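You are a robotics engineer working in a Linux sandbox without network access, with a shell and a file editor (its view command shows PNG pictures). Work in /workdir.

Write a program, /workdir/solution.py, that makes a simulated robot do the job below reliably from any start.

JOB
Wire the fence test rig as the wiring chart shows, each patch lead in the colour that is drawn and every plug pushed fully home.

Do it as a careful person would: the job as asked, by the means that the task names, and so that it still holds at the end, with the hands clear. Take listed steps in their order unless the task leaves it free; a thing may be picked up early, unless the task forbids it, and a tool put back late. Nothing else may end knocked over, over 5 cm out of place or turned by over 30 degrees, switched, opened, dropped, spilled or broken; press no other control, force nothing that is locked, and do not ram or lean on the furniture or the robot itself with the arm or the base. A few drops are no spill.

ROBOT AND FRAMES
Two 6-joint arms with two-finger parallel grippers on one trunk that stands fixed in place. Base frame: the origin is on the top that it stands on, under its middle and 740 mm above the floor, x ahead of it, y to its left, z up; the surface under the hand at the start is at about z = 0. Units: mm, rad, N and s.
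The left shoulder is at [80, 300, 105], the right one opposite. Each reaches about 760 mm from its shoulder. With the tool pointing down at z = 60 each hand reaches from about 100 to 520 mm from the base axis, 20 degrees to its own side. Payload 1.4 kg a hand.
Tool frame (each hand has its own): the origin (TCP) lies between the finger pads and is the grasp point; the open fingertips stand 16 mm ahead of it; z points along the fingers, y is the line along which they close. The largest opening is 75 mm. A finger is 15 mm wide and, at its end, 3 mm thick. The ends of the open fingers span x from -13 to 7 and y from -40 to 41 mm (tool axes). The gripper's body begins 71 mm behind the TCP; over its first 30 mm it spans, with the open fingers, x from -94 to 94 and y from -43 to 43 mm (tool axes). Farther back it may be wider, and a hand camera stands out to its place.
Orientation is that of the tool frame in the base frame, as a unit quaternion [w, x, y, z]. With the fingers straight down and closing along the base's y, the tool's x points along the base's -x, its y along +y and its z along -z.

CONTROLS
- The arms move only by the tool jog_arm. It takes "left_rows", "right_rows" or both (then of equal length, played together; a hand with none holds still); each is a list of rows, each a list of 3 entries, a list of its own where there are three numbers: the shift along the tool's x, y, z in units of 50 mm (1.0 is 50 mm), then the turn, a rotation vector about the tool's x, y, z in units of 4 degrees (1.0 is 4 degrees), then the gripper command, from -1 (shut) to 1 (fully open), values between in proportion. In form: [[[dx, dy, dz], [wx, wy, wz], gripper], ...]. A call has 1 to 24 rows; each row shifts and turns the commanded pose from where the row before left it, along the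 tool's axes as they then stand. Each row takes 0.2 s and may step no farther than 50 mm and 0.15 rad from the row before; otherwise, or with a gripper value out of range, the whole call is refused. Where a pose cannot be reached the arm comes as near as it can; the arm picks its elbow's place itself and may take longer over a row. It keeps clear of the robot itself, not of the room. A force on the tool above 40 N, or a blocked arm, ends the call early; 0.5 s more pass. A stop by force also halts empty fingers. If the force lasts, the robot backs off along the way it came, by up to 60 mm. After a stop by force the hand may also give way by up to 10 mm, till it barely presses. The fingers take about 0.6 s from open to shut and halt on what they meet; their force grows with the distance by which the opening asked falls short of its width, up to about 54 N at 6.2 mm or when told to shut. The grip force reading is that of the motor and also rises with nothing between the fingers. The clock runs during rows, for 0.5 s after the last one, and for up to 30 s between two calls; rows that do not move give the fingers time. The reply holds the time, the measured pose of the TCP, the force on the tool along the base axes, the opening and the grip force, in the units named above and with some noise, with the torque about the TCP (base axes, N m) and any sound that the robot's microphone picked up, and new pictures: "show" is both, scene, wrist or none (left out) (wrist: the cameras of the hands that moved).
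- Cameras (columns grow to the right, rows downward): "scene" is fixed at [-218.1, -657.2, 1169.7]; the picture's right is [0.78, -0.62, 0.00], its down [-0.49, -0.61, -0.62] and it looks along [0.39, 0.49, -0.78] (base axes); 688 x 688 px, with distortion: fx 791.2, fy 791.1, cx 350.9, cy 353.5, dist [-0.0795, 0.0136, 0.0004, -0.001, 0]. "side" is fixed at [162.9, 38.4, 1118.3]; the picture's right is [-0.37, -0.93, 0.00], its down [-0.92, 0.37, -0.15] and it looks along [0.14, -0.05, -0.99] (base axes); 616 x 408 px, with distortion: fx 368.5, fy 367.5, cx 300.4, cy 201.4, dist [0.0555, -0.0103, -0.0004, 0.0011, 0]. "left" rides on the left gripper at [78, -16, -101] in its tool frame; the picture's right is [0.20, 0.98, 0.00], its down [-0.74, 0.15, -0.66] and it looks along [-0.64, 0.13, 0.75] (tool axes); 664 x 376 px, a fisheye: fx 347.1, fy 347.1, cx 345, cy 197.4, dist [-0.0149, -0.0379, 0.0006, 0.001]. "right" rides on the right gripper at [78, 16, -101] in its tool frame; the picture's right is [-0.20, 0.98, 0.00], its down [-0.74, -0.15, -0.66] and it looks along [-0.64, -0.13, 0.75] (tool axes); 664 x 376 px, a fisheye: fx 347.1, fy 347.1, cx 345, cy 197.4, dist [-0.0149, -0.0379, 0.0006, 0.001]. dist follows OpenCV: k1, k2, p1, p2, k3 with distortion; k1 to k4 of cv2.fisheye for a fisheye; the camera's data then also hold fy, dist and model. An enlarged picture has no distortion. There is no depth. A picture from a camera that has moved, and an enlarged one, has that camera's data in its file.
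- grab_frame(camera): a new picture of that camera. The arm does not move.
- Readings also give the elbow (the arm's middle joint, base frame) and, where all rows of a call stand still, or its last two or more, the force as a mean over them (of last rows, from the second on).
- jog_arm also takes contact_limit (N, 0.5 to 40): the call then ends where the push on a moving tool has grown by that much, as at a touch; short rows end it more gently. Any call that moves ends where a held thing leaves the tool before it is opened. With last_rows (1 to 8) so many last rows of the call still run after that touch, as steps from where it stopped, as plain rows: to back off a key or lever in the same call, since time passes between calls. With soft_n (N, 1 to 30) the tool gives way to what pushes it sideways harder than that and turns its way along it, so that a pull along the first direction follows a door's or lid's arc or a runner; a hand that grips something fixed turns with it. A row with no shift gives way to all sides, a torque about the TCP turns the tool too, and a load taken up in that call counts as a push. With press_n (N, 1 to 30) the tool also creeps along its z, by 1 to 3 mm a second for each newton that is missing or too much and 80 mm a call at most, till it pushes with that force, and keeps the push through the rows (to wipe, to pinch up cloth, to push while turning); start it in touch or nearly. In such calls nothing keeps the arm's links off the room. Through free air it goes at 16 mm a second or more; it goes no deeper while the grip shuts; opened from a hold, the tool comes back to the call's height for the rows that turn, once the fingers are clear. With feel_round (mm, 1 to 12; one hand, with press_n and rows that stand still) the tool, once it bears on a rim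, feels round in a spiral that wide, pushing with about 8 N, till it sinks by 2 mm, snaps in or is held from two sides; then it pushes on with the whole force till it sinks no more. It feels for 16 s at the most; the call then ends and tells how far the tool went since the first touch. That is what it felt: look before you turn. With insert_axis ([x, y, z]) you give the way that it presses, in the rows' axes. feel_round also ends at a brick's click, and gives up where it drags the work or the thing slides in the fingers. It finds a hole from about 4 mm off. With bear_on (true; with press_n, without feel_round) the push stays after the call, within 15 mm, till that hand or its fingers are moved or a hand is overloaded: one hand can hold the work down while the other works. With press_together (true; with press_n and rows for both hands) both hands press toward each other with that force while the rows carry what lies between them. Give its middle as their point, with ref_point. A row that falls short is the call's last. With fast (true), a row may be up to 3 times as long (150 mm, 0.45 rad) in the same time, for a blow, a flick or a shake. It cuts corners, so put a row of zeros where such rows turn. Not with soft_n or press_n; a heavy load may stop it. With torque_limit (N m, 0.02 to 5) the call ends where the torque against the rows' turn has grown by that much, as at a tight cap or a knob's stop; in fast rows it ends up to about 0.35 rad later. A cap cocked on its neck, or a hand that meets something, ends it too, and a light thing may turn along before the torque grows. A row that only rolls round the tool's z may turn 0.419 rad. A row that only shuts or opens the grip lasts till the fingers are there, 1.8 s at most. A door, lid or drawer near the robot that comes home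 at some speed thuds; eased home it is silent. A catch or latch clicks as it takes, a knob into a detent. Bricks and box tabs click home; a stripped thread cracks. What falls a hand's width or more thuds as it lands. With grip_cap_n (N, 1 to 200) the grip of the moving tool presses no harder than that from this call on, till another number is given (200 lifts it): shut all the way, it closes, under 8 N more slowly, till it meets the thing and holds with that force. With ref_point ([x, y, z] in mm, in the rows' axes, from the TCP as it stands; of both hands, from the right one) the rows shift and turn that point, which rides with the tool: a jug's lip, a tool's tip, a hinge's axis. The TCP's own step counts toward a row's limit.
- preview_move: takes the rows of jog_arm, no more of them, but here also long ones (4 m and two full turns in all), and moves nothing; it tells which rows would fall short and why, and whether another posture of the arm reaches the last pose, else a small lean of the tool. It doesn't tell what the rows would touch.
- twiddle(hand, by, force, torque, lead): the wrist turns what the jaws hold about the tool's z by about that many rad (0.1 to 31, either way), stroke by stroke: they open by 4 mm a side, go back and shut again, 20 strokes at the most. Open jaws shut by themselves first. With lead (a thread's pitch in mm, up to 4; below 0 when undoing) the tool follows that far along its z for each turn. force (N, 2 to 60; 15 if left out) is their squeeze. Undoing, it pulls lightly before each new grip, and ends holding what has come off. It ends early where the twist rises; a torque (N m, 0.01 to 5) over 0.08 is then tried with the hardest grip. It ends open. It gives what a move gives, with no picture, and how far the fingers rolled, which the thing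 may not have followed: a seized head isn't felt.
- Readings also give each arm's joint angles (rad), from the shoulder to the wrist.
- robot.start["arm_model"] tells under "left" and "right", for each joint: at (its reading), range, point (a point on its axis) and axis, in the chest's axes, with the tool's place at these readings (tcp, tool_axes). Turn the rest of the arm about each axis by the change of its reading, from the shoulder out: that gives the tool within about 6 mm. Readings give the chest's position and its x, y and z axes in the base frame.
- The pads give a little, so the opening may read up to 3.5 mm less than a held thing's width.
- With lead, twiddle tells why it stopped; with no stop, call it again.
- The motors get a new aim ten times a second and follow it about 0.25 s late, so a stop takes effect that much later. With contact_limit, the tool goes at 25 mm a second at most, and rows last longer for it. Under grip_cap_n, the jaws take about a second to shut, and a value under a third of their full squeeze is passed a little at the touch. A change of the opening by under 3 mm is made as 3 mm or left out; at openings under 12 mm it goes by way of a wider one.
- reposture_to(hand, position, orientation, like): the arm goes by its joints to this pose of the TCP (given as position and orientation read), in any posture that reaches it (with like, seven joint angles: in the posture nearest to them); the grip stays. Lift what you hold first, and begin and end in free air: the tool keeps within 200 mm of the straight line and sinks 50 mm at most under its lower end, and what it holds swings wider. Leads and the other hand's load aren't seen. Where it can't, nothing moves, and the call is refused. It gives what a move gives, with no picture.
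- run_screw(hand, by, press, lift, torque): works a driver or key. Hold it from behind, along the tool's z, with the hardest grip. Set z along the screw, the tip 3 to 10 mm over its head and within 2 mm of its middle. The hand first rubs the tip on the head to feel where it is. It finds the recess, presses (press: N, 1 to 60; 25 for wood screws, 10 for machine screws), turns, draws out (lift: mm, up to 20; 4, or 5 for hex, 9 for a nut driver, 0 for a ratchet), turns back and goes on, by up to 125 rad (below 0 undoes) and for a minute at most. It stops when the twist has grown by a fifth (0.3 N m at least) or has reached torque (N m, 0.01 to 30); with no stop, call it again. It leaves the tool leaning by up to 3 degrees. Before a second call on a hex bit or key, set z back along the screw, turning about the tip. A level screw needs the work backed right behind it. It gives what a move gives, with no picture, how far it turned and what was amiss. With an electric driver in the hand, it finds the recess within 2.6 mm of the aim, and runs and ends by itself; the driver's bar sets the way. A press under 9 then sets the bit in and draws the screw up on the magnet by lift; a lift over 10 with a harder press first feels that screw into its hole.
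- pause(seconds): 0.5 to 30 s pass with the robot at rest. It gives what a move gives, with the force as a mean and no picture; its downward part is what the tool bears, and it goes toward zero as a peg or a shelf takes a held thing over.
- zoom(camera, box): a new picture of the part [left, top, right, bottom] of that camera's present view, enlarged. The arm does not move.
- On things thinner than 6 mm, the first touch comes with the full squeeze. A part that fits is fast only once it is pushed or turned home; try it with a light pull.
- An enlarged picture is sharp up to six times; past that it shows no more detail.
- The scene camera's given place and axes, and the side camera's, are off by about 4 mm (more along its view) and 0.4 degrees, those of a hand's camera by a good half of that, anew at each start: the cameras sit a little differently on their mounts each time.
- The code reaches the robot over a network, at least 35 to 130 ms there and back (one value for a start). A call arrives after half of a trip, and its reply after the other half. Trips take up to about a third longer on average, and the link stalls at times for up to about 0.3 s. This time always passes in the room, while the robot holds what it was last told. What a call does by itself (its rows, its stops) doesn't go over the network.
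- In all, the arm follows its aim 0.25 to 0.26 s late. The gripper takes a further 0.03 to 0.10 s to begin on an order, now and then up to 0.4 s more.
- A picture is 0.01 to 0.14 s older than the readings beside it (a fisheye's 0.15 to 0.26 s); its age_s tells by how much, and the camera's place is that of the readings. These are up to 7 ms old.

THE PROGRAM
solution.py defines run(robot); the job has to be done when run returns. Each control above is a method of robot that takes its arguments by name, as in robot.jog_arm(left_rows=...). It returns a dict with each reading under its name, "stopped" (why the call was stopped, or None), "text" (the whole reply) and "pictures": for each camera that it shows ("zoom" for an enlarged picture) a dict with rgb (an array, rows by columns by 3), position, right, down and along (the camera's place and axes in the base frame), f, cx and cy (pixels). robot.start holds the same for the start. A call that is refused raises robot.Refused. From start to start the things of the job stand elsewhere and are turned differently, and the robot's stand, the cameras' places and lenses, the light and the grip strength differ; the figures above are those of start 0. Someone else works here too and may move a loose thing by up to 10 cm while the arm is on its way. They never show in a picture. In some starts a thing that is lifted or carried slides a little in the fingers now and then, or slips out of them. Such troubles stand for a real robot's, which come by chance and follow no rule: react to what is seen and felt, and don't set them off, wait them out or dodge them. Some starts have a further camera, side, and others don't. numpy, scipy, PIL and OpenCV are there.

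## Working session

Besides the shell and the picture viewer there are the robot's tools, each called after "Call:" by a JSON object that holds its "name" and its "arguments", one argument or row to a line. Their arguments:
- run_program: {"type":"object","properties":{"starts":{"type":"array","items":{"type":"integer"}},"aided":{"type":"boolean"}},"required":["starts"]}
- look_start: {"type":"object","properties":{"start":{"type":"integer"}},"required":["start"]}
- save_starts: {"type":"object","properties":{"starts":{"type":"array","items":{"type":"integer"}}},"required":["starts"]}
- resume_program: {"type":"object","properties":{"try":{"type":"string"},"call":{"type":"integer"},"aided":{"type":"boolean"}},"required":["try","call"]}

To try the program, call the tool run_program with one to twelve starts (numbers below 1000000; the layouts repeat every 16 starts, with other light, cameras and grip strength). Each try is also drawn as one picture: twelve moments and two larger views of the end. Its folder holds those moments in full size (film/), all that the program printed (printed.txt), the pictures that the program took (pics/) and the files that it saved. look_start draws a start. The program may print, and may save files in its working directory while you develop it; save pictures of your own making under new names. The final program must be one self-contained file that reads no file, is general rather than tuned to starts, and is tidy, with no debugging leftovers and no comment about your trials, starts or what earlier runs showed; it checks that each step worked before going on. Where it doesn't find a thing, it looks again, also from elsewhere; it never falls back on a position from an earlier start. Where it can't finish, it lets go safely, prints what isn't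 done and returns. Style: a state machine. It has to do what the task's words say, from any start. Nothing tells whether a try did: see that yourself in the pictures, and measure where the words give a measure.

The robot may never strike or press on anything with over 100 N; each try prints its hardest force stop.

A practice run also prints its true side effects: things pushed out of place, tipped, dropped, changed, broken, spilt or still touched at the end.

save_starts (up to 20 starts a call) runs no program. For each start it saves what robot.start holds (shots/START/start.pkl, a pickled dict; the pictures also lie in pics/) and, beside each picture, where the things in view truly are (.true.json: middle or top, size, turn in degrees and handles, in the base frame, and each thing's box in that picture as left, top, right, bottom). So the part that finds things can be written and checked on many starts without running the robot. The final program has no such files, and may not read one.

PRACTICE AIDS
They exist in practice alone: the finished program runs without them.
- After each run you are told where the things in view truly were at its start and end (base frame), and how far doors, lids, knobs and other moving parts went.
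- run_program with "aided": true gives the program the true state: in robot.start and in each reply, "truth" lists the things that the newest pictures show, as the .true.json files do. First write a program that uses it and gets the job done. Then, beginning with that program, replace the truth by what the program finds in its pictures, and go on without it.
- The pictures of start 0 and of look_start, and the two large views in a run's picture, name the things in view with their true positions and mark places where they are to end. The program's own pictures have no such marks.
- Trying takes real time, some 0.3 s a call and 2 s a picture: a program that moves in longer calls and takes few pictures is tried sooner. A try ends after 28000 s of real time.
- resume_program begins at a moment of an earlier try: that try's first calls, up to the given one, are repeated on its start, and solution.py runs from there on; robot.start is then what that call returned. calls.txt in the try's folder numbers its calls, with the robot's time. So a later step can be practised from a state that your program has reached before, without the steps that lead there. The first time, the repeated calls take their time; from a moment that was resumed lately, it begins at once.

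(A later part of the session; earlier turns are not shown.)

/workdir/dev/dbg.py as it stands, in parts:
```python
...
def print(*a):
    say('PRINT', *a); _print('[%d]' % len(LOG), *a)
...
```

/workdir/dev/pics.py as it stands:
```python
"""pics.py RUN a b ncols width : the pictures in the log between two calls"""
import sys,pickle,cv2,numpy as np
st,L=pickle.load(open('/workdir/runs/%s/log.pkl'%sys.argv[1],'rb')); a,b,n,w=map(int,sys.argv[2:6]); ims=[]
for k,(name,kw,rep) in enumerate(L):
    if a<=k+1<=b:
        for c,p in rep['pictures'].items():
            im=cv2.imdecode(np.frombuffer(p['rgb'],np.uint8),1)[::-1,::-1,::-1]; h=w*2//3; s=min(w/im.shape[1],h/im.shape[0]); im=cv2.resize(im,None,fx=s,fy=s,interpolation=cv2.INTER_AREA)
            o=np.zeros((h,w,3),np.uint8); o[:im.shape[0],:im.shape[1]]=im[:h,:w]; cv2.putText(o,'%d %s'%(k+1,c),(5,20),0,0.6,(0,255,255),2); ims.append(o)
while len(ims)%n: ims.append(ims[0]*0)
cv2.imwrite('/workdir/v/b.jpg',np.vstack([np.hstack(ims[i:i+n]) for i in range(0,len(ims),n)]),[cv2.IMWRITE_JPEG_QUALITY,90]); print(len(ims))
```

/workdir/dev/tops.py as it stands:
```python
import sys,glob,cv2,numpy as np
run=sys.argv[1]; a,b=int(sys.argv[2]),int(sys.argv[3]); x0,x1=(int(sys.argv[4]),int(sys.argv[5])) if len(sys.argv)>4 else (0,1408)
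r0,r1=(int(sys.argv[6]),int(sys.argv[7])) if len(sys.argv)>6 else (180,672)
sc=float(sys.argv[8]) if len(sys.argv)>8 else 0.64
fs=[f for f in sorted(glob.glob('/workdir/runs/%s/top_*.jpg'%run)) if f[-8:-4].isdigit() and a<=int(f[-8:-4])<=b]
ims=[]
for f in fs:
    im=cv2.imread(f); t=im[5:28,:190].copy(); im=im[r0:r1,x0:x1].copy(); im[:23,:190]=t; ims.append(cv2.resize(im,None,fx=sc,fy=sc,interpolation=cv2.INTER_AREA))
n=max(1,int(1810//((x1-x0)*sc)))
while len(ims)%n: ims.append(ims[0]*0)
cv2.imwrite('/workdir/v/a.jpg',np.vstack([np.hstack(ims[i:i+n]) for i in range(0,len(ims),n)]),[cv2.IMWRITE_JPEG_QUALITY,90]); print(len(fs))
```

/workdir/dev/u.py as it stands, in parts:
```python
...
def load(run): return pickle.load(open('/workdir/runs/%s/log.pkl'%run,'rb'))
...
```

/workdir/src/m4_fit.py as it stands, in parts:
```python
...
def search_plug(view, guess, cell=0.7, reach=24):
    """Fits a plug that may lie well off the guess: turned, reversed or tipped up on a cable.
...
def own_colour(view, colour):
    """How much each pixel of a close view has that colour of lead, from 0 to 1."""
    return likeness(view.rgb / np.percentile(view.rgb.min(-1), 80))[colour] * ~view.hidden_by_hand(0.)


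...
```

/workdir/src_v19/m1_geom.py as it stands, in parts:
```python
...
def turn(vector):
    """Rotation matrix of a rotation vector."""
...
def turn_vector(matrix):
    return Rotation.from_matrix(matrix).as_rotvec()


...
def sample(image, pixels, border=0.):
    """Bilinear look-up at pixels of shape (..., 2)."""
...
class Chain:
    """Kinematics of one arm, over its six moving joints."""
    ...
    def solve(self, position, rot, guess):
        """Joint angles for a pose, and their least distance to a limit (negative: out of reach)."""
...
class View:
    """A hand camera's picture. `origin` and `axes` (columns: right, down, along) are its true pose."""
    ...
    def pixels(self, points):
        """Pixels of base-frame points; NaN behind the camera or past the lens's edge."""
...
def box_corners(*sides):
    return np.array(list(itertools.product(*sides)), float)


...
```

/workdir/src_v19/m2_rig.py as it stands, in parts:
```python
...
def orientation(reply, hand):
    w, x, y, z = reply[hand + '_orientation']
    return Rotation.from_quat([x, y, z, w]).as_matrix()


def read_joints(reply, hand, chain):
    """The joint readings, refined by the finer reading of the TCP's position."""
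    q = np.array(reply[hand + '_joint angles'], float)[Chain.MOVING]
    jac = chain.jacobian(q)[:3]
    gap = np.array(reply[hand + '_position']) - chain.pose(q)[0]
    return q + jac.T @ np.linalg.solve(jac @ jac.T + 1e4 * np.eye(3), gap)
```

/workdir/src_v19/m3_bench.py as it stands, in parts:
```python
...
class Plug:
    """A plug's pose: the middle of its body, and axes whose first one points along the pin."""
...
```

View /workdir/v/b.jpg

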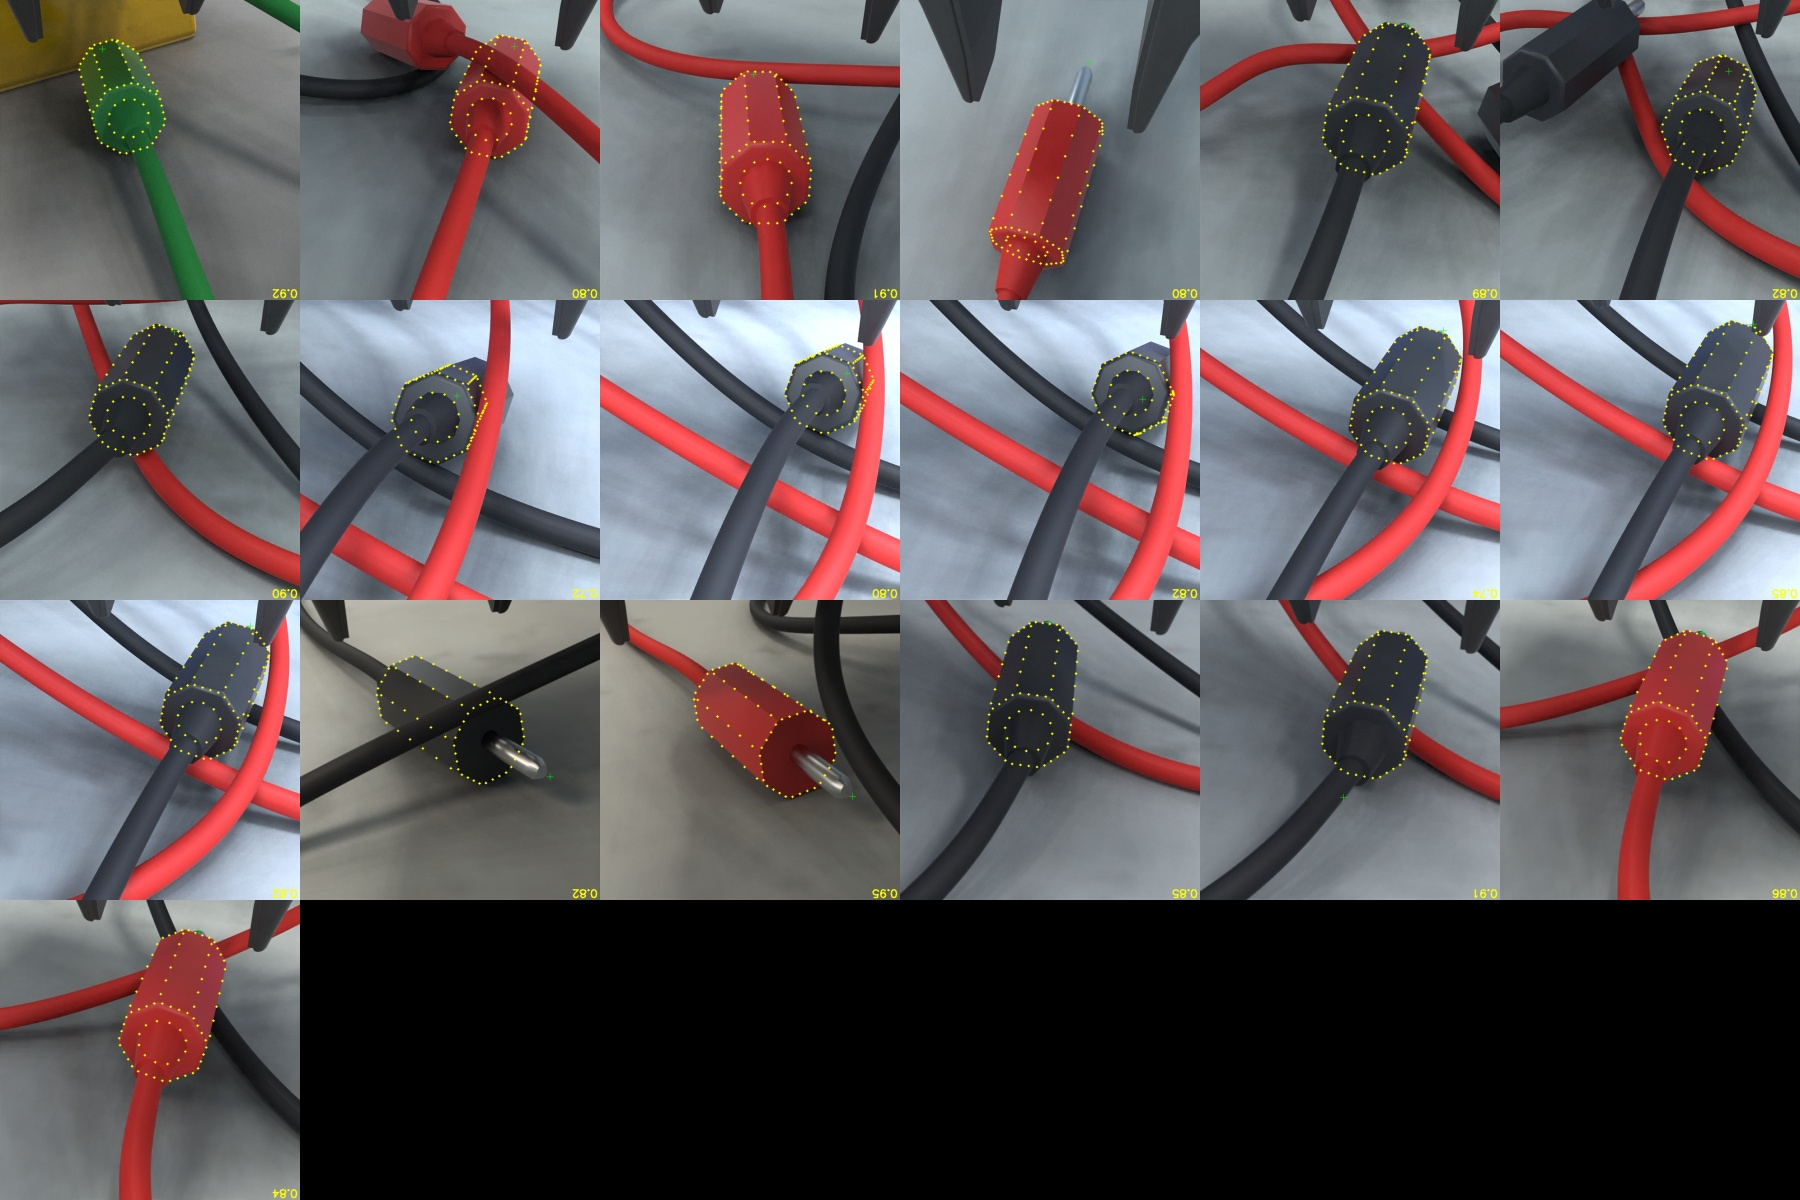

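```bash
cd /workdir; cat > dev/w2.py <<'EOF'
exec(open('/workdir/dev/t.py').read())
def mk(d):
    v=View.__new__(View); v.__dict__.update(d); v.rgb=d['rgb'].astype(np.float32); return v
out=[]
for s in map(int,sys.argv[1:]):
    F,M=pickle.load(open('/workdir/dev/data_019_start%d.pkl'%s,'rb'))
    for f in F:
        if f['state']=='inspect':
            v=mk(f['view']); g=Plug(*f['guess']); r=Plug(*f['result']); p=search_plug(v,g) if r.score<0.8 else r
            near=np.sign((v.origin-p.position)@p.axes[:,0]); oc=own_colour(v,p.colour).astype(np.float32)
            sh=[sample(oc,v.pixels(p.position+box_corners(near*np.arange(a,b,.5),(-0.8,0,0.8),(0,))@p.axes.T),.5).mean() for a,b in ((15,21),(17,22),(19,27))]
            out.append((s,f['n'],r.score,p.score,(p.position-r.position)@r.axes,p.position[2],np.degrees(np.arcsin(p.axes[2,0])),np.array(sh),p.colour))
pickle.dump(out,open('/tmp/w2_%s.pkl'%sys.argv[1],'wb'))
EOF
python dev/w2.py 0 1 7 & python dev/w2.py 2 4 5; wait; python - <<'EOF'
import pickle,numpy as np
np.set_printoptions(precision=2,suppress=True,linewidth=190)
o=pickle.load(open('/tmp/w2_0.pkl','rb'))+pickle.load(open('/tmp/w2_2.pkl','rb'))
print(len(o),'narrow pct',np.percentile([x[2] for x in o],[10,20,30,50,70]))
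for x in sorted(o,key=lambda x:x[2]):
    if 0.62<x[2]<0.8: print(x[0],x[1],'%.2f %.2f'%x[2:4],x[4].round(1),'z %.1f p %.0f'%x[5:7],x[7],x[8])
print('low cable share')
for x in o:
    if x[7].min()<0.9: print(x[0],x[1],'%.2f'%x[3],x[7],x[8])
z=np.array([x[5] for x in o if x[3]>0.8]); print('z',np.percentile(z,[5,25,50,75,85,95]))
EOF
```

```text
163 narrow pct [0.52 0.75 0.82 0.88 0.9 ]
7 176 0.62 0.92 [-8.5  2.1  4.7] z 9.5 p 0 [1. 1. 1.] black
1 311 0.64 0.93 [-7.8  1.7  3.8] z 14.6 p -1 [1. 1. 1.] yellow
0 889 0.66 0.90 [-2.8 -0.7  2.2] z 13.2 p 5 [1. 1. 1.] black
0 823 0.69 0.89 [-2.4  0.2  0.9] z 11.2 p -6 [1. 1. 1.] black
1 526 0.72 0.83 [-3.4 -1.1  5.8] z 12.8 p -2 [0.95 0.96 0.99] black
0 581 0.73 0.79 [-1.5 -0.2  0.8] z 9.8 p -0 [1. 1. 1.] red
1 439 0.73 0.89 [-6.3  0.8  2.5] z 13.7 p 1 [1. 1. 1.] black
0 872 0.74 0.89 [-0.  -0.3  0.3] z 8.8 p -1 [1. 1. 1.] black
0 713 0.74 0.83 [-3.6 -0.9  5.8] z 13.8 p -2 [1. 1. 1.] red
2 482 0.75 0.91 [-2.7  0.5  1. ] z 8.7 p -1 [1. 1. 1.] red
5 150 0.76 0.91 [-1.4  0.1  0.6] z 7.1 p 1 [1. 1. 1.] black
0 509 0.77 0.87 [-4.7 -0.9  1.9] z 11.3 p -5 [1. 1. 1.] red
4 269 0.78 0.87 [-2.7 -0.6  1.6] z 8.6 p 0 [1. 1. 1.] black
0 201 0.79 0.92 [-3.3 -0.6  1.8] z 9.7 p -0 [1. 1. 1.] red
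2 592 0.79 0.93 [-3.9 -0.4  1.8] z 11.5 p -1 [1. 1. 1.] red
1 375 0.80 0.92 [-1.1  0.3  0.9] z 12.7 p -1 [1. 1. 1.] black
5 542 0.80 0.80 [-0.4 -0.   0.2] z 11.1 p 1 [1. 1. 1.] black
0 768 0.80 0.84 [-2.7  0.   1.6] z 10.3 p -0 [1. 1. 1.] red
0 790 0.80 0.90 [-3.   0.8  1.1] z 11.2 p -3 [1. 1. 1.] red
low cable share
0 625 0.80 [1.   1.   0.79] red
7 506 0.80 [0.58 0.49 0.3 ] red
2 448 0.82 [0.42 0.23 0.16] black
2 616 0.95 [0.02 0.   0.  ] red
z [ 7.95  8.77  9.37 10.55 11.35 14.92]
```

```bash
cd /workdir; cat > dev/w3.py <<'EOF'
exec(open('/workdir/dev/t.py').read())
np.set_printoptions(precision=1,suppress=True,linewidth=200)
import re
for s,ns in ((0,(924,925,926,927)),(1,(609,610,611,612)),(5,(616,617,618,619))):
    st,L=pickle.load(open('/workdir/runs/019_start%d/log.pkl'%s,'rb'))
    for n in ns:
        name,kw,r=L[n-1]
        if name!='jog_arm': print(s,n,name); continue
        h=list(kw)[0][:-5]; p=np.array(r[h+'_position']); R=orientation(r,h)
        rows=np.array([x[0] for x in kw[h+'_rows']])*50
        print(s,n,h,len(rows),'sum',rows.sum(0),'tcp',p,'cam',p+R@[90,0,-110],'tilt %.0f hd %.0f'%(np.degrees(np.arccos(-R[2,2])),np.degrees(np.arctan2(-R[1,0],-R[0,0]))),np.round(r[h+'_joint angles'],2).tolist(),r[h+'_contact_force'],r[h+'_gripper_width'],[str(v)[:170] for k,v in r.items() if 'reach' in k or k=='stopped' and v])
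print()
for s in (0,1,2,4,5,7):
    st,L=pickle.load(open('/workdir/runs/019_start%d/log.pkl'%s,'rb')); k=0
    for n,(name,kw,r) in enumerate(L):
        if 'out of reach' in r['text'] or r.get('stopped'):
            k+=1
            if k>5: continue
            h=list(kw)[0][:-5]; p=np.array(r[h+'_position']); R=orientation(r,h)
            print(s,n+1,h,len(kw[h+'_rows']),p,'cam',p+R@[90,0,-110],np.round(r[h+'_joint angles'],2).tolist(),[l[:230] for l in r['text'].split('\n') if 'reach' in l or 'stop' in l.lower()])
EOF
python dev/w3.py
```

```text
0 924 right 2 sum [0. 0. 0.] tcp [239.8 171.5  21.4] cam [347.   83.5  52.7] tilt 38 hd 142 [1.08, 0.86, 0.0, 1.06, 1.05, 0.93, -1.34] [0.0, 0.2, 0.9] 1.9 []
0 925 right 9 sum [-59.1  38.4  41. ] tcp [177.8 187.9  23.5] cam [280.7  96.2  58.2] tilt 37 hd 142 [1.22, 0.72, 0.0, 1.28, 0.81, 1.0, -1.14] [2.9, 1.9, 3.2] 1.6 []
0 926 right 2 sum [0. 0. 0.] tcp [180.8 190.5  24.6] cam [283.1  98.1  59.3] tilt 37 hd 143 [1.22, 0.72, 0.0, 1.28, 0.8, 1.01, -1.14] [0.6, 0.8, 0.2] 16.7 ["row 1 (row 1: the arm can't take that pose from this posture; short by 0.0 mm and 0.052 rad)"]
0 927 right 3 sum [-29.3  13.9 -15.1] tcp [142.3 181.2  37.8] cam [249.3  93.3  69.8] tilt 38 hd 141 [1.28, 0.69, 0.0, 1.29, 0.87, 0.97, -1.09] [-0.1, -1.9, -0.7] 16.7 []
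1 609 left 2 sum [0. 0. 0.] tcp [274.1 261.4  24.1] cam [259.  383.3  95.6] tilt 21 hd -89 [0.12, -0.28, 0.0, 2.46, 0.78, 1.24, -1.39] [-1.4, 0.5, 8.1] 1.9 []
1 610 left 9 sum [ 25.  -61.7 -21.3] tcp [245.5 288.7  33.1] cam [223.7 410.4 103.2] tilt 25 hd -94 [-0.02, -0.57, 0.0, 2.61, 0.84, 1.22, -1.56] [5.0, -1.5, 1.5] 1.9 []
1 611 left 2 sum [0. 0. 0.] tcp [249.8 288.5  35.1] cam [226.9 410.1 105.1] tilt 25 hd -94 [-0.02, -0.57, 0.0, 2.61, 0.83, 1.22, -1.56] [1.6, 0.4, 1.0] 16.9 ["row 1 (row 1: the arm can't take that pose from this posture; short by 0.0 mm and 0.14 rad)"]
1 612 left 3 sum [ -3.1 -29.6 -24.5] tcp [175.8 291.5  35.9] cam [160.6 412.5 108.9] tilt 21 hd -89 [-0.05, -0.77, 0.0, 2.64, 1.16, 1.23, -1.56] [0.1, -0.1, -2.6] 16.9 []
5 616 left 2 sum [0. 0. 0.] tcp [373.6 124.1  13.8] cam [252.1  56.7  43.9] tilt 38 hd 28 [0.7, 0.26, 0.0, 2.04, 0.58, 2.2, 1.1] [0.3, -1.2, 1.3] 0.0 []
5 617 left 9 sum [ 57.3  29.7 -53.1] tcp [313.4 108.5  23.5] cam [192.4  36.8  44. ] tilt 42 hd 33 [0.9, 0.14, 0.0, 2.16, 0.68, 2.3, 1.39] [6.1, -1.9, 0.6] 0.0 []
5 618 left 2 sum [0. 0. 0.] tcp [314.9 106.4  24.2] cam [193.5  35.1  43.6] tilt 43 hd 34 [0.9, 0.13, 0.0, 2.17, 0.67, 2.3, 1.39] [5.2, -0.7, 0.2] 16.3 []
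5 619 left 3 sum [-19.2  -3.9 -24.5] tcp [313.1 106.9  48.6] cam [191.4  36.4  69.3] tilt 42 hd 33 [0.9, 0.09, 0.0, 2.11, 0.77, 2.29, 1.39] [5.1, -0.4, -1.5] 16.7 []

0 419 left 6 [ 207.2 -290.4   31. ] cam [ 120.3 -181.4   58.7] [1.38, 1.04, 0.0, 0.73, 0.74, 1.87, 0.38] ["left hand out of reach, approached as far as the arm can: row 3 (row 3: the arm would meet the robot's body; short by 3.0 mm and 0.0 rad)"]
0 717 left 24 [160.2 402.9 267.5] cam [ 66.1 305.2 225.1] [-0.4, -1.18, 0.0, 2.11, 1.04, 1.95, 0.15] ["left hand out of reach, approached as far as the arm can: row 19 (row 19: the arm can't take that pose from this posture; short by 23.0 mm and 0.122 rad)"]
0 926 right 2 [180.8 190.5  24.6] cam [283.1  98.1  59.3] [1.22, 0.72, 0.0, 1.28, 0.8, 1.01, -1.14] ["right hand out of reach, approached as far as the arm can: row 1 (row 1: the arm can't take that pose from this posture; short by 0.0 mm and 0.052 rad)"]
1 611 left 2 [249.8 288.5  35.1] cam [226.9 410.1 105.1] [-0.02, -0.57, 0.0, 2.61, 0.83, 1.22, -1.56] ["left hand out of reach, approached as far as the arm can: row 1 (row 1: the arm can't take that pose from this posture; short by 0.0 mm and 0.14 rad)"]
1 613 left 12 [175.9 291.6  35.9] cam [160.4 412.5 109.1] [-0.05, -0.77, 0.0, 2.64, 1.16, 1.23, -1.56] ["left hand out of reach, approached as far as the arm can: row 1 (row 1: the arm would meet the robot's body; short by 40.0 mm and 0.017 rad)"]
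7 524 left 15 [343.  267.  116.9] cam [243.1 324.4 200.1] [0.17, -0.05, 0.0, 1.9, 1.02, 1.55, -0.43] ['stops so far: 1, the hardest at 41 N', 'stopped in row 6 (left hand): the force on the tool passed its limit at 41 N (the readings are from after the stop); the commanded pose is now the measured one']
7 525 left 12 [336.6 244.1 114. ] cam [213.2 243.4 184.5] [0.3, -0.1, 0.0, 1.97, 0.95, 1.78, 0.16] ['stops so far: 2, the hardest at 45 N', 'stopped in row 8 (left hand): the force on the tool passed its limit at 45 N (the readings are from after the stop); the commanded pose is now the measured one']
7 528 left 8 [208.6 146.7 162.5] cam [ 96.7 147.1 250.1] [0.72, -0.31, 0.0, 1.92, 1.3, 1.65, 0.8] ['left hand out of reach, approached as far as the arm can: row 3 (row 3: joint 4 at its end (1 is at the shoulder); short by 9.0 mm and 0.017 rad)', 'stops so far: 2, the hardest at 45 N']
7 533 left 21 [223.7 172.5 155.1] cam [137.7 232.  251.4] [0.63, -0.2, 0.0, 1.87, 1.33, 1.54, 0.06] ['left hand out of reach, approached as far as the arm can: row 5 (row 5: joint 4 at its end (1 is at the shoulder); short by 10.0 mm and 0.052 rad)', 'stops so far: 2, the hardest at 45 N']
7 534 left 9 [222.5 173.7 153.5] cam [135.1 230.7 250. ] [0.62, -0.21, 0.0, 1.88, 1.32, 1.54, 0.09] ['left hand out of reach, approached as far as the arm can: row 1 (row 1: joint 4 at its end (1 is at the shoulder); short by 4.0 mm and 0.035 rad)', 'stops so far: 2, the hardest at 45 N']
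```

```bash
cd /workdir; cat > dev/w4.py <<'EOF'
exec(open('/workdir/dev/t.py').read())
np.set_printoptions(precision=2,suppress=True,linewidth=200)
for s,ns in ((5,(615,616,617)),(1,(608,609,610))):
    st,L=pickle.load(open('/workdir/runs/019_start%d/log.pkl'%s,'rb'))
    for n in ns:
        name,kw,r=L[n-1]; h=list(kw)[0][:-5]
        if n==ns[-1]:
            print(np.array([x[0]+x[1]+[x[2]] for x in kw[h+'_rows']])); print(r['text'][:900])
            p0=L[n-2][2]; p,R=np.array(p0[h+'_position']),orientation(p0,h)
            for a,b,_ in kw[h+'_rows']: p=p+R@np.array(a)*50; R=R@turn(np.radians(np.array(b)*4))
            ch=Chain(st,h); print('expected',p,ch.solve(p,R,read_joints(p0,h,ch)),'got',read_joints(r,h,ch))
        else: print(n,r['time'],r[h+'_position'])
EOF
python dev/w4.py; grep -A12 "TUG" runs/019_start5/notes.txt | cut -c1-170 | head -30
```

```text
615 1407.8 [373.8, 123.7, 14.9]
616 1409.0 [373.6, 124.1, 13.8]
[[ 0.1   0.02 -0.24  0.1  -0.15 -0.14 -1.  ]
 [ 0.17  0.06 -0.13 -0.03  0.03  0.01 -1.  ]
 [ 0.16  0.07 -0.13 -0.03  0.02  0.02 -1.  ]
 [ 0.16  0.08 -0.12 -0.03  0.01  0.02 -1.  ]
 [ 0.15  0.08 -0.12 -0.03 -0.    0.02 -1.  ]
 [ 0.14  0.09 -0.11 -0.03 -0.01  0.02 -1.  ]
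 [ 0.14  0.09 -0.11 -0.02 -0.02  0.02 -1.  ]
 [ 0.13  0.1  -0.1  -0.02 -0.03  0.02 -1.  ]
 [ 0.    0.    0.    0.    0.    0.   -1.  ]]
time: 1411.4
left_position: [313.4, 108.5, 23.5]
left_orientation: [0.354, -0.257, 0.896, 0.077]
left_contact_force: [6.1, -1.9, 0.6]
left_torque: [0.01, -0.04, -0.02]
left_gripper_width: 0.0
left_grip_force: 39.2
left_joint angles: [0.897, 0.136, 0.0, 2.162, 0.681, 2.299, 1.393]
left_elbow: [95.0, 256.0, 367.0]
right_position: [219.1, -446.0, 131.9]
right_orientation: [0.044, 0.369, 0.928, -0.015]
right_contact_force: [-0.4, 0.6, 0.3]
right_torque: [-0.01, -0.01, 0.04]
right_gripper_width: 0.0
right_grip_force: 36.1
right_joint angles: [-0.747, -0.133, 0.0, 1.909, 1.271, 1.567, 0.009]
right_elbow: [49.0, -290.0, 367.0]
left joints allow a turn about the tool's z of: [3.665, -0.524]
chest position: [-0.1, 0.2, 105.0]
chest axes: [[1.0, 0.0, 0.0], [0.0, 1.0, 0.0], [0.0, 0.0, 1.0]]
expected [291.14 112.19  19.58] (array([0.92, 0.12, 2.17, 0.75, 2.25, 1.39]), np.float64(0.6712160626673029)) got [0.9  0.14 2.16 0.68 2.3  1.39]
608 1383.4 [276.3, 262.0, 24.6]
609 1384.5 [274.1, 261.4, 24.1]
[[ 0.02 -0.22 -0.21  0.11 -0.12 -0.12 -1.  ]
 [ 0.08 -0.14 -0.05 -0.02  0.02  0.01 -1.  ]
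 [ 0.08 -0.14 -0.05 -0.02  0.02  0.01 -1.  ]
 [ 0.07 -0.15 -0.04 -0.02  0.02  0.01 -1.  ]
 [ 0.07 -0.15 -0.03 -0.02  0.02  0.01 -1.  ]
 [ 0.06 -0.15 -0.02 -0.02  0.02  0.01 -1.  ]
 [ 0.06 -0.15 -0.02 -0.02  0.01  0.   -1.  ]
 [ 0.06 -0.15 -0.01 -0.02  0.01  0.   -1.  ]
 [ 0.    0.    0.    0.    0.    0.   -1.  ]]
time: 1386.9
left_position: [245.5, 288.7, 33.1]
left_orientation: [0.211, 0.696, 0.685, -0.031]
left_contact_force: [5.0, -1.5, 1.5]
left_torque: [0.0, -0.03, 0.01]
left_gripper_width: 1.9
left_grip_force: 59.6
left_joint angles: [-0.021, -0.571, 0.0, 2.609, 0.845, 1.223, -1.562]
left_elbow: [-63.0, 297.0, 326.8]
right_position: [218.5, -448.4, 134.0]
right_orientation: [0.049, 0.37, 0.928, -0.017]
right_contact_force: [0.1, -0.8, 0.2]
right_torque: [0.0, -0.01, 0.0]
right_gripper_width: 0.0
right_grip_force: 39.6
right_joint angles: [-0.757, -0.136, 0.0, 1.902, 1.271, 1.566, 0.002]
right_elbow: [49.0, -288.8, 366.9]
left joints allow a turn about the tool's z of: [0.349, -0.873]
chest position: [0.2, -0.2, 105.0]
chest axes: [[1.0, 0.0, 0.0], [0.0, 1.0, 0.0], [0.0, 0.0, 1.0]]
expected [209.78 288.41  28.55] (array([-0.03, -0.59,  2.61,  1.  ,  1.22, -1.54]), np.float64(0.4455189953035097)) got [-0.02 -0.57  2.61  0.85  1.22 -1.56]
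[443] choose -> TUG t=999 cpu=1.0 calls=0 MOVE 20: left red end 0 u=175 hd=3 -> None TUG u=190 d=270 hd=20 tilt 0.7 False
[446]   settle err [ 0.3  1.1 -0.9] fric [3.7 7.4 8.5 7.  6.3 8. ]
[447]   slide err [-0.1 -0.4  3.4] [-0.1 -0.3  0.3] tipz 3.4
[448]   grip 0.0 2.0 51.1
[449]   slide err [3.5 0.5 1.5] [-0.  -1.2  0.3] tipz 4.6
[450]   grip 17.0 16.9 0.1
[451]   slide err [2.  1.8 0.6] [ 0.5 -0.2  0.1] tipz 30.7
[451] tug -> SURVEY t=1018 cpu=0.5 calls=8 
[457] survey -> CHOOSE t=1030 cpu=3.1 calls=6 
[457] choose -> INSPECT t=1030 cpu=1.2 calls=0 MOVE 21: right red end 0 u=137 hd=80 -> None shift u=110 d=91 hd=2 tilt 0.7 False
[462]   settle err [-0.3 -0.8 -3.4] fric [2.2 5.8 7.8 8.2 4.8 6.3]
[463]   fit 0.86 red [234.2 126.    8.9] moved [-4.1  5.9  2. ] [ 1.3 -0.6 -0. ] in hand [  8.4   5.6 -31.3]
[463] inspect -> GRASP t=1048 cpu=1.5 calls=6 
--
[611] choose -> TUG t=1398 cpu=0.6 calls=0 MOVE 28: left black end 0 u=123 hd=2 -> None TUG u=147 d=176 hd=32 tilt 0.7 False
[612] heard thud
[614]   settle err [-2.2  0.1 -0.4] fric [3.3 5.5 7.3 4.2 4.7 4.8]
[615]   slide err [ 1.7 -1.3  3.8] [-0.3 -0.4  0. ] tipz 3.9
[616]   grip 0.0 0.0 39.2
[617]   slide err [22.9 -3.8  9.7] [-1.7 -5.9  2.1] tipz 13.2
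[618]   grip 17.0 16.3 0.1
[619]   slide err [22.6 -5.3  7.9] [-2.4 -6.   1.7] tipz 38.3
[619] tug -> SURVEY t=1414 cpu=0.4 calls=8 
[625] survey -> CHOOSE t=1427 cpu=3.1 calls=6 
[625] choose -> INSPECT t=1427 cpu=0.3 calls=0 MOVE 29: left black end 0 u=130 hd=15 -> SOLAR - 
[628]   settle err [-2.3 -0.7  0.4] fric [1.6 4.4 4.7 4.  4.1 2.4]
[629]   fit 0.86 black [227.5 135.1  10.3] moved [-1.3  0.1  3.4] [ 2.  -0.6 -7.5] in hand [ 12.2  -0.  -33.7]
```

```bash
cd /workdir; cat > dev/w5.py <<'EOF'
exec(open('/workdir/dev/t.py').read())
import re
np.set_printoptions(precision=1,suppress=True,linewidth=200)
def run(p,R,rows):
    for a,b,_ in rows: p=p+R@np.array(a)*50; R=R@turn(np.radians(np.array(b)*4))
    return p,R
for f in sorted(glob.glob('/workdir/runs/01[579]_start*/log.pkl')):
    st,L=pickle.load(open(f,'rb'))
    for n,(name,kw,r) in enumerate(L):
        if 'out of reach' in r['text'] and name=='jog_arm' and n>0:
            h=list(kw)[0][:-5]; row=int(re.search(r'as the arm can: row (\d+)',r['text']).group(1))
            prev=next(x[2] for x in L[n-1::-1] if h+'_position' in x[2])
            if 'out of reach' in prev['text'] or prev.get('stopped'): continue
            nxt=next((x for x in L[n+1:] if h+'_rows' in x[1]),None)
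            if nxt is None or 'out of reach' in nxt[2]['text']: tag='NEXT FAILS'
            else: tag=''
            if nxt is None: continue
            A=run(np.array(prev[h+'_position']),orientation(prev,h),kw[h+'_rows'][:row]); B=(np.array(r[h+'_position']),orientation(r,h))
            out=[]
            for p,R in (A,B):
                p,R=run(p,R,nxt[1][h+'_rows']); out.append('%.0f mm %.0f deg'%(np.linalg.norm(p-nxt[2][h+'_position']),np.degrees(np.linalg.norm(turn_vector(R.T@orientation(nxt[2],h))))))
            print(f[14:25],n+1,'row',row,'of',len(kw[h+'_rows']),re.search(r'row \d+: (.*?)\)( *$|\n)',r['text']).group(1)[-75:],'| target-based',out[0],'| measured-based',out[1],tag,[k for k in r if 'reach' in k])
EOF
python dev/w5.py | cut -c1-260
```

```text
017_start0/ 427 row 3 of 8 joint 4 at its end (1 is at the shoulder); short by 22.0 mm and 0.035 rad | target-based 55 mm 10 deg | measured-based 20 mm 4 deg NEXT FAILS ['right hand out of reach, approached as far as the arm can']
017_start0/ 431 row 3 of 18 joint 4 at its end (1 is at the shoulder); short by 7.0 mm and 0.017 rad | target-based 15 mm 3 deg | measured-based 9 mm 1 deg  ['right hand out of reach, approached as far as the arm can']
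017_start0/ 434 row 1 of 18 joint 4 at its end (1 is at the shoulder); short by 8.0 mm and 0.017 rad | target-based 6 mm 1 deg | measured-based 7 mm 1 deg  ['right hand out of reach, approached as far as the arm can']
017_start0/ 437 row 2 of 18 joint 4 at its end (1 is at the shoulder); short by 15.0 mm and 0.035 rad | target-based 15 mm 2 deg | measured-based 7 mm 1 deg  ['right hand out of reach, approached as far as the arm can']
017_start0/ 440 row 3 of 18 joint 4 at its end (1 is at the shoulder); short by 18.0 mm and 0.035 rad | target-based 18 mm 3 deg | measured-based 9 mm 1 deg  ['right hand out of reach, approached as far as the arm can']
017_start0/ 443 row 1 of 18 joint 4 at its end (1 is at the shoulder); short by 16.0 mm and 0.035 rad | target-based 15 mm 2 deg | measured-based 7 mm 2 deg  ['right hand out of reach, approached as far as the arm can']
017_start0/ 446 row 4 of 18 joint 4 at its end (1 is at the shoulder); short by 18.0 mm and 0.035 rad | target-based 22 mm 3 deg | measured-based 11 mm 1 deg  ['right hand out of reach, approached as far as the arm can']
017_start0/ 449 row 1 of 18 joint 4 at its end (1 is at the shoulder); short by 16.0 mm and 0.035 rad | target-based 14 mm 2 deg | measured-based 6 mm 2 deg  ['right hand out of reach, approached as far as the arm can']
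017_start0/ 452 row 4 of 18 joint 4 at its end (1 is at the shoulder); short by 18.0 mm and 0.052 rad | target-based 15 mm 3 deg | measured-based 15 mm 1 deg NEXT FAILS ['right hand out of reach, approached as far as the arm can']
017_start0/ 456 row 4 of 18 joint 4 at its end (1 is at the shoulder); short by 19.0 mm and 0.052 rad | target-based 312 mm 39 deg | measured-based 284 mm 37 deg NEXT FAILS ['right hand out of reach, approached as far as the arm can']
017_start1/ 451 row 3 of 7 joint 4 at its end (1 is at the shoulder); short by 25.0 mm and 0.035 rad | target-based 239 mm 30 deg | measured-based 145 mm 21 deg  ['right hand out of reach, approached as far as the arm can']
017_start1/ 455 row 1 of 8 joint 4 at its end (1 is at the shoulder); short by 12.0 mm and 0.017 rad | target-based 92 mm 21 deg | measured-based 73 mm 18 deg NEXT FAILS ['right hand out of reach, approached as far as the arm can']
017_start11 463 row 1 of 6 joint 4 at its end (1 is at the shoulder); short by 23.0 mm and 0.052 rad | target-based 137 mm 60 deg | measured-based 119 mm 58 deg NEXT FAILS ['right hand out of reach, approached as far as the arm can']
017_start2/ 485 row 3 of 6 joint 4 at its end (1 is at the shoulder); short by 13.0 mm and 0.017 rad | target-based 162 mm 24 deg | measured-based 59 mm 10 deg  ['right hand out of reach, approached as far as the arm can']
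017_start2/ 488 row 3 of 10 joint 4 at its end (1 is at the shoulder); short by 22.0 mm and 0.017 rad | target-based 132 mm 25 deg | measured-based 51 mm 12 deg  ['right hand out of reach, approached as far as the arm can']
017_start2/ 491 row 5 of 10 joint 4 at its end (1 is at the shoulder); short by 29.0 mm and 0.017 rad | target-based 63 mm 17 deg | measured-based 4 mm 1 deg  ['right hand out of reach, approached as far as the arm can']
017_start5/ 479 row 7 of 11 joint 4 at its end (1 is at the shoulder); short by 5.0 mm and 0.052 rad | target-based 150 mm 38 deg | measured-based 121 mm 35 deg NEXT FAILS ['right hand out of reach, approached as far as the arm can']
017_start7/ 384 row 5 of 19 joint 4 at its end (1 is at the shoulder); short by 27.0 mm and 0.052 rad | target-based 107 mm 16 deg | measured-based 33 mm 7 deg  ['right hand out of reach, approached as far as the arm can']
017_start7/ 387 row 7 of 20 joint 4 at its end (1 is at the shoulder); short by 10.0 mm and 0.017 rad | target-based 83 mm 20 deg | measured-based 49 mm 12 deg NEXT FAILS ['right hand out of reach, approached as far as the arm can']
019_start0/ 419 row 3 of 6 the arm would meet the robot's body; short by 3.0 mm and 0.0 rad | target-based 6 mm 1 deg | measured-based 5 mm 1 deg  ['left hand out of reach, approached as far as the arm can']
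019_start0/ 717 row 19 of 24  arm can't take that pose from this posture; short by 23.0 mm and 0.122 rad | target-based 34 mm 7 deg | measured-based 12 mm 2 deg  ['left hand out of reach, approached as far as the arm can']
019_start0/ 926 row 1 of 2 e arm can't take that pose from this posture; short by 0.0 mm and 0.052 rad | target-based 21 mm 1 deg | measured-based 24 mm 2 deg  ['right hand out of reach, approached as far as the arm can']
019_start1/ 611 row 1 of 2 he arm can't take that pose from this posture; short by 0.0 mm and 0.14 rad | target-based 38 mm 1 deg | measured-based 43 mm 1 deg  ['left hand out of reach, approached as far as the arm can']
019_start1/ 613 row 1 of 12 the arm would meet the robot's body; short by 40.0 mm and 0.017 rad | target-based 37 mm 1 deg | measured-based 2 mm 0 deg  ['left hand out of reach, approached as far as the arm can']
019_start7/ 528 row 3 of 8 joint 4 at its end (1 is at the shoulder); short by 9.0 mm and 0.017 rad | target-based 13 mm 4 deg | measured-based 21 mm 3 deg  ['left hand out of reach, approached as far as the arm can']
019_start7/ 533 row 5 of 21 joint 4 at its end (1 is at the shoulder); short by 10.0 mm and 0.052 rad | target-based 55 mm 39 deg | measured-based 33 mm 34 deg NEXT FAILS ['left hand out of reach, approached as far as the arm can']
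```

```bash
cd /workdir; awk -F'[][]' '$2>=495 && $2<=530' runs/019_start7/notes.txt | cut -c1-190; ls runs/019_start7 | grep -E "_05[0-3]"; python dev/pics.py 019_start7 500 532 4 450
```

```text
[495] heard snap
[495]   push (12.0, 26.0, 4) [14.2  0.6 -0.1] None
[495] press -> RELEASE t=1190 cpu=0.0 calls=1 
[496]   grip 24.0 24.2 0.1
[497]   fit 0.92 red [400.9 124.5  35.3] moved [ 0.1  0.2 -0. ] [ 0.1  0.  -0. ] in hand [ 9.3  0.2 -9.1]
[498]   slide err [0.9 1.  0.9] [-0.1 -0.1 -0.1] tipz 59.3
[498] release -> SURVEY t=1193 cpu=0.6 calls=3 
[502] survey -> CHOOSE t=1203 cpu=2.6 calls=4 
[502] choose -> INSPECT t=1203 cpu=1.7 calls=0 MOVE 19: left red end 0 u=158 hd=35 -> BATTERY + 
[505]   settle err [ 0.3  0.9 -0.2] fric [ 3.   7.1 10.9  7.1  5.7  5.1]
[506]   fit 0.80 red [311.7 253.8   8.8] moved [-3.6  0.1  1.9] [-9.1 -0.8 -1.5] in hand [  6.7  -0.4 -34.7]
[506] inspect -> GRASP t=1214 cpu=0.7 calls=4 
[507]   slide err [-0.5  0.  -0.1] [-0.  0. -0.] tipz 20.4
[508]   slide err [-0.9  1.3  1.4] [ 0.2  0.3 -0.1] tipz 2.9
[509]   grip 0.0 13.6 53.7
[509] grasp -> AIM t=1219 cpu=0.0 calls=3 
[512]   settle err [ 0.4 -1.4  0.5] fric [ 3.4  7.4 10.2  7.4  6.2  5.2]
[513]   fit 0.84 red [377.2 302.5  36.3] moved [0.1 0.5 0.8] [-4.9  2.4  0. ] in hand [ 11.1   0.5 -10.4]
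[513]   ring [0.  0.8 0.5]
[513] aim -> SEEK t=1229 cpu=2.9 calls=4 tip [-9.5 -1.9 -0.2]
[516]   push (10.0, 10.0, 2) [11.3 -0.5 -0.1] [-10.12, -0.23, -1.27]
[516] seek -> PRESS t=1238 cpu=0.1 calls=3 tip [11.3 -0.5 -0.1]
[517]   push (12.0, 26.0, 4) [11.9 -0.2 -1.6] None
[518] heard snap
[518]   push (12.0, 30.0, 4) [15.8  0.4 -1.1] None
[518] press -> RELEASE t=1244 cpu=0.1 calls=2 
[519]   grip 24.0 23.6 0.1
[520]   fit 0.83 red [401.3 303.9  35.1] moved [-1.2 -0.8  0.9] [ 0.6 -0.7 -0.1] in hand [13.4 -1.5 -7.6]
[521]   slide err [-3.6 -0.8 -3.9] [-0.2  1.2 -0.4] tipz 54.4
[521] release -> SURVEY t=1248 cpu=0.6 calls=3 
[524] STOP stopped in row 6 (left hand): the force on the tool passed its limit at 41 N (the readings are from after the stop); the commanded pose is now the measured one []
[524] PRINT survey: the left arm was stopped
[524] recover -> SURVEY t=1255 cpu=0.2 calls=0 
[525] STOP stopped in row 8 (left hand): the force on the tool passed its limit at 45 N (the readings are from after the stop); the commanded pose is now the measured one []
[525] PRINT survey: the left arm was stopped
[525] recover -> SURVEY t=1257 cpu=0.1 calls=0 
[526] heard pop
[528] STOP None ['left hand out of reach, approached as far as the arm canrow 3 (row 3: joint 4 at its end (1 is at the shoulder); short by 9.0 mm and 0.017 rad)']
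[528] PRINT survey: the left arm was stopped
[528] recover -> SURVEY t=1262 cpu=0.1 calls=0 
fit_0506.jpg
fit_0513.jpg
fit_0520.jpg
top_0502.jpg
12
```

View /workdir/v/b.jpg

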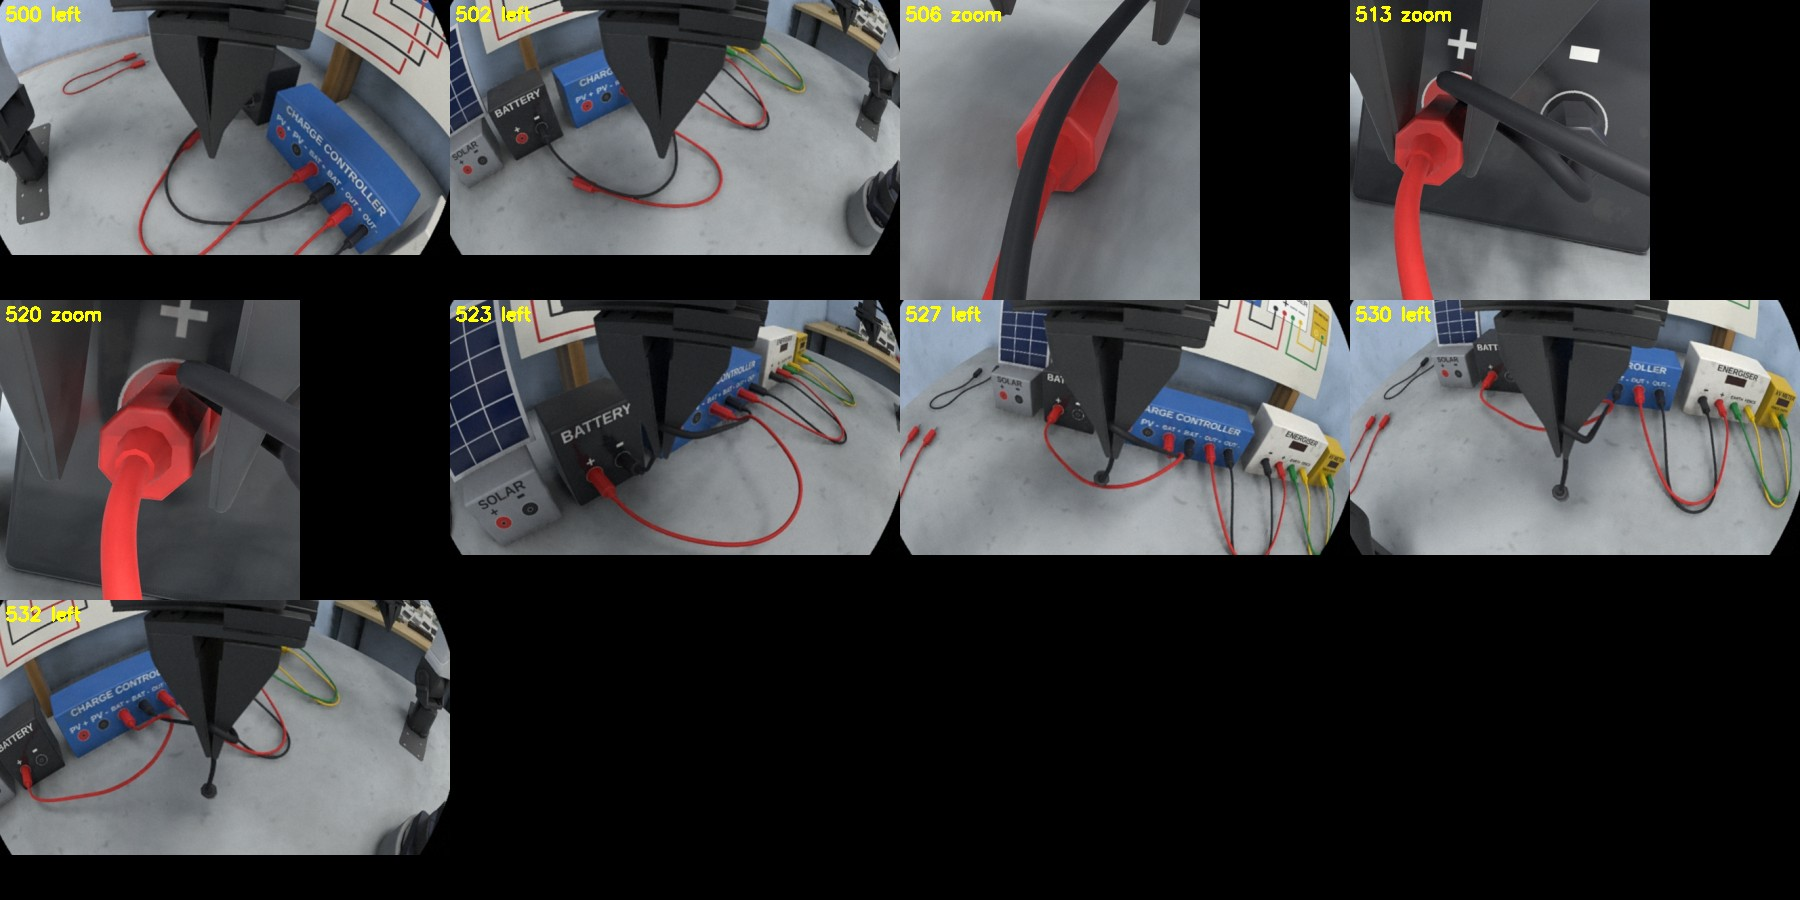

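```bash
cd /workdir; python dev/am.py 019 | head -48 | cut -c1-100
```

```text
outward,depth,hd | second: lateral to socket, depth, hd | shift(toward socket), ddepth, new hd
[[ -27.   79.  -35.   13.   51.  -30.   -9.   -5.  -15.]
 [ -26.   84.  -17.   24.   75.  -16.  -19.  -34.    2.]
 [ -23.   62.   -6.   27.   57.   -5.   -4.  -17.   -5.]
 [ -21.   48.   13.   27.   59.   14.  -13.  -19.    9.]
 [  -5.  146.   -6.   45.  142.   -7.  -45.  -51.   39.]
 [  -1.   52.   -1.   50.   52.    2.   -6.   -7.    6.]
 [   1.  128.   15.   31.  133.   11.  -47.  -47.   30.]
 [  15.  134.    1.   49.  178.  -43.    5.   -3.   -8.]
 [  15.  126.   -7.   61.  142.   -6.  -27.  -24.   30.]
 [  18.   52.    1.  118.  127.   19.   -5.   -2.   45.]
 [  36.  173.   -2.  117.  145.    5.    1.   10. -105.]
 [  38.  148.   -8.   61.  133.  -17.  -38.  -25.   49.]
 [  49.  125.  -25.  116.  127.   23.  -12.    7.   54.]
 [  56.  167.   -4.  115.  161.   -0.    4.    1.   -0.]
 [  59.  110.   23.  106.  130.   23.   -8.   -5.   54.]
 [  59.  111.    1.  115.  118.   12.    1.   12.    1.]
 [  63.  161.    3.  110.  155.    0.   -3.    6.    1.]
 [  64.   85.  -10.  112.   59.  -12.    0.   -5.   23.]
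 [  65.  135.   -1.  106.  156.  -17.  -25.  -19.   46.]
 [  65.  153.  -10.   96.  138.  -16.  -27.  -12.   46.]
 [  69.  118.   22.  130.   97.   27.   -3.    3.   35.]
 [  74.   94.   16.  113.  145.    7.  -20.  -16.   55.]
 [  79.   80.   11.   98.  123.   -6.  -26.   -2.   40.]
 [  80.   66.   30.  125.   91.   28.    1.    0.   43.]
 [  81.  133.    9.  114.  137.    6.   -8.   -5. -115.]
 [  81.  130.   -0.  125.  124.   -0.   -6.    4.   -0.]
 [  82.  129.   -3.  137.   90.    4.  -22.    8.   49.]
 [  83.  131.   16.  118.  138.   14.   -8.    4.   22.]
 [  86.  146.   23.  158.  153.   27.   -3.   -6.   65.]
 [  89.  203.   -1.  140.  189.   -3.  -15.  -21.   71.]
 [  97.  148.   -1.  146.  148.   -1.  -12.  -15.   62.]
 [ 100.   48.  -10.  152.   42.   -9.    4.   -0.   29.]
 [ 120.   61.   -3.  170.   61.   -1.   -5.   -5.   41.]
 [ 131.   89.   -3.  183.   92.    2.   -4.  -12.   49.]
 [ 134.  115.   -8.  179.  106.   -8.   -7.  -10.   57.]
 [ 136.   43.   13.  186.   53.   15.    3.   -1.   40.]
 [ 136.   71.   -4.  187.   67.   -3.    2.   -3.   45.]
 [ 139.   47.   -8.  189.   40.   -7.    6.   -1.   38.]
 [ 148.   96.  -10.  205.   94.    1.    0.   -6.   58.]
 [ 154.  149.  -22.  198.  127.  -20.   -7.  -14.   64.]
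 [ 161.   92.  -15.  207.   78.  -14.    8.  -10.   48.]
 [ 169.   79.    4.  220.   82.    4.    4.   -4.   58.]
 [ 183.  152.   10.  212.  158.    4.   -2.  -16.   73.]
 [ 184.   46.   11.  233.   50.    6.   12.    4.   52.]
 [ 188.   66.   -7.  234.   61.   -7.   19.    3.   53.]
 [ 201.   69.  -23.  247.   49.  -21.   42.   20.   39.]]
held error | free error (outward, depth, hd)
```

```bash
cd /workdir; python - <<'EOF'
import pickle,numpy as np
sc=[]
for s in (0,1,2,4,5,7):
    F,M=pickle.load(open('dev/data_019_start%d.pkl'%s,'rb'))
    for f in F:
        if f['state']=='inspect':
            sc.append(f['guess'][3])
            if f['guess'][3]<1.1 or (s==2 and f['n'] in (448,616)): print(s,f['n'],f['guess'][0],'%.2f'%f['guess'][3],'fit %.2f'%f['result'][3])
print(np.percentile(sc,[5,10,25,50,75]))
EOF
python dev/tops.py 019_start2 440 447 380 900 200 560 1.6; cp v/a.jpg /tmp/a1.jpg; python dev/tops.py 019_start2 608 615 380 900 200 560 1.6; python -c "
import cv2,numpy as np
a=cv2.imread('/tmp/a1.jpg');b=cv2.imread('/workdir/v/a.jpg');cv2.imwrite('/workdir/v/a.jpg',np.hstack([a[:,:832],b[:,:832]]))"
```

```text
1 578 black 0.99 fit 0.33
1 588 black 1.04 fit 0.33
1 598 black 1.05 fit 0.32
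2 448 black 1.13 fit 0.52
2 616 red 0.97 fit 0.39
[1.16298475 1.21882839 1.26569939 1.31279862 1.33773762]
1
1
```

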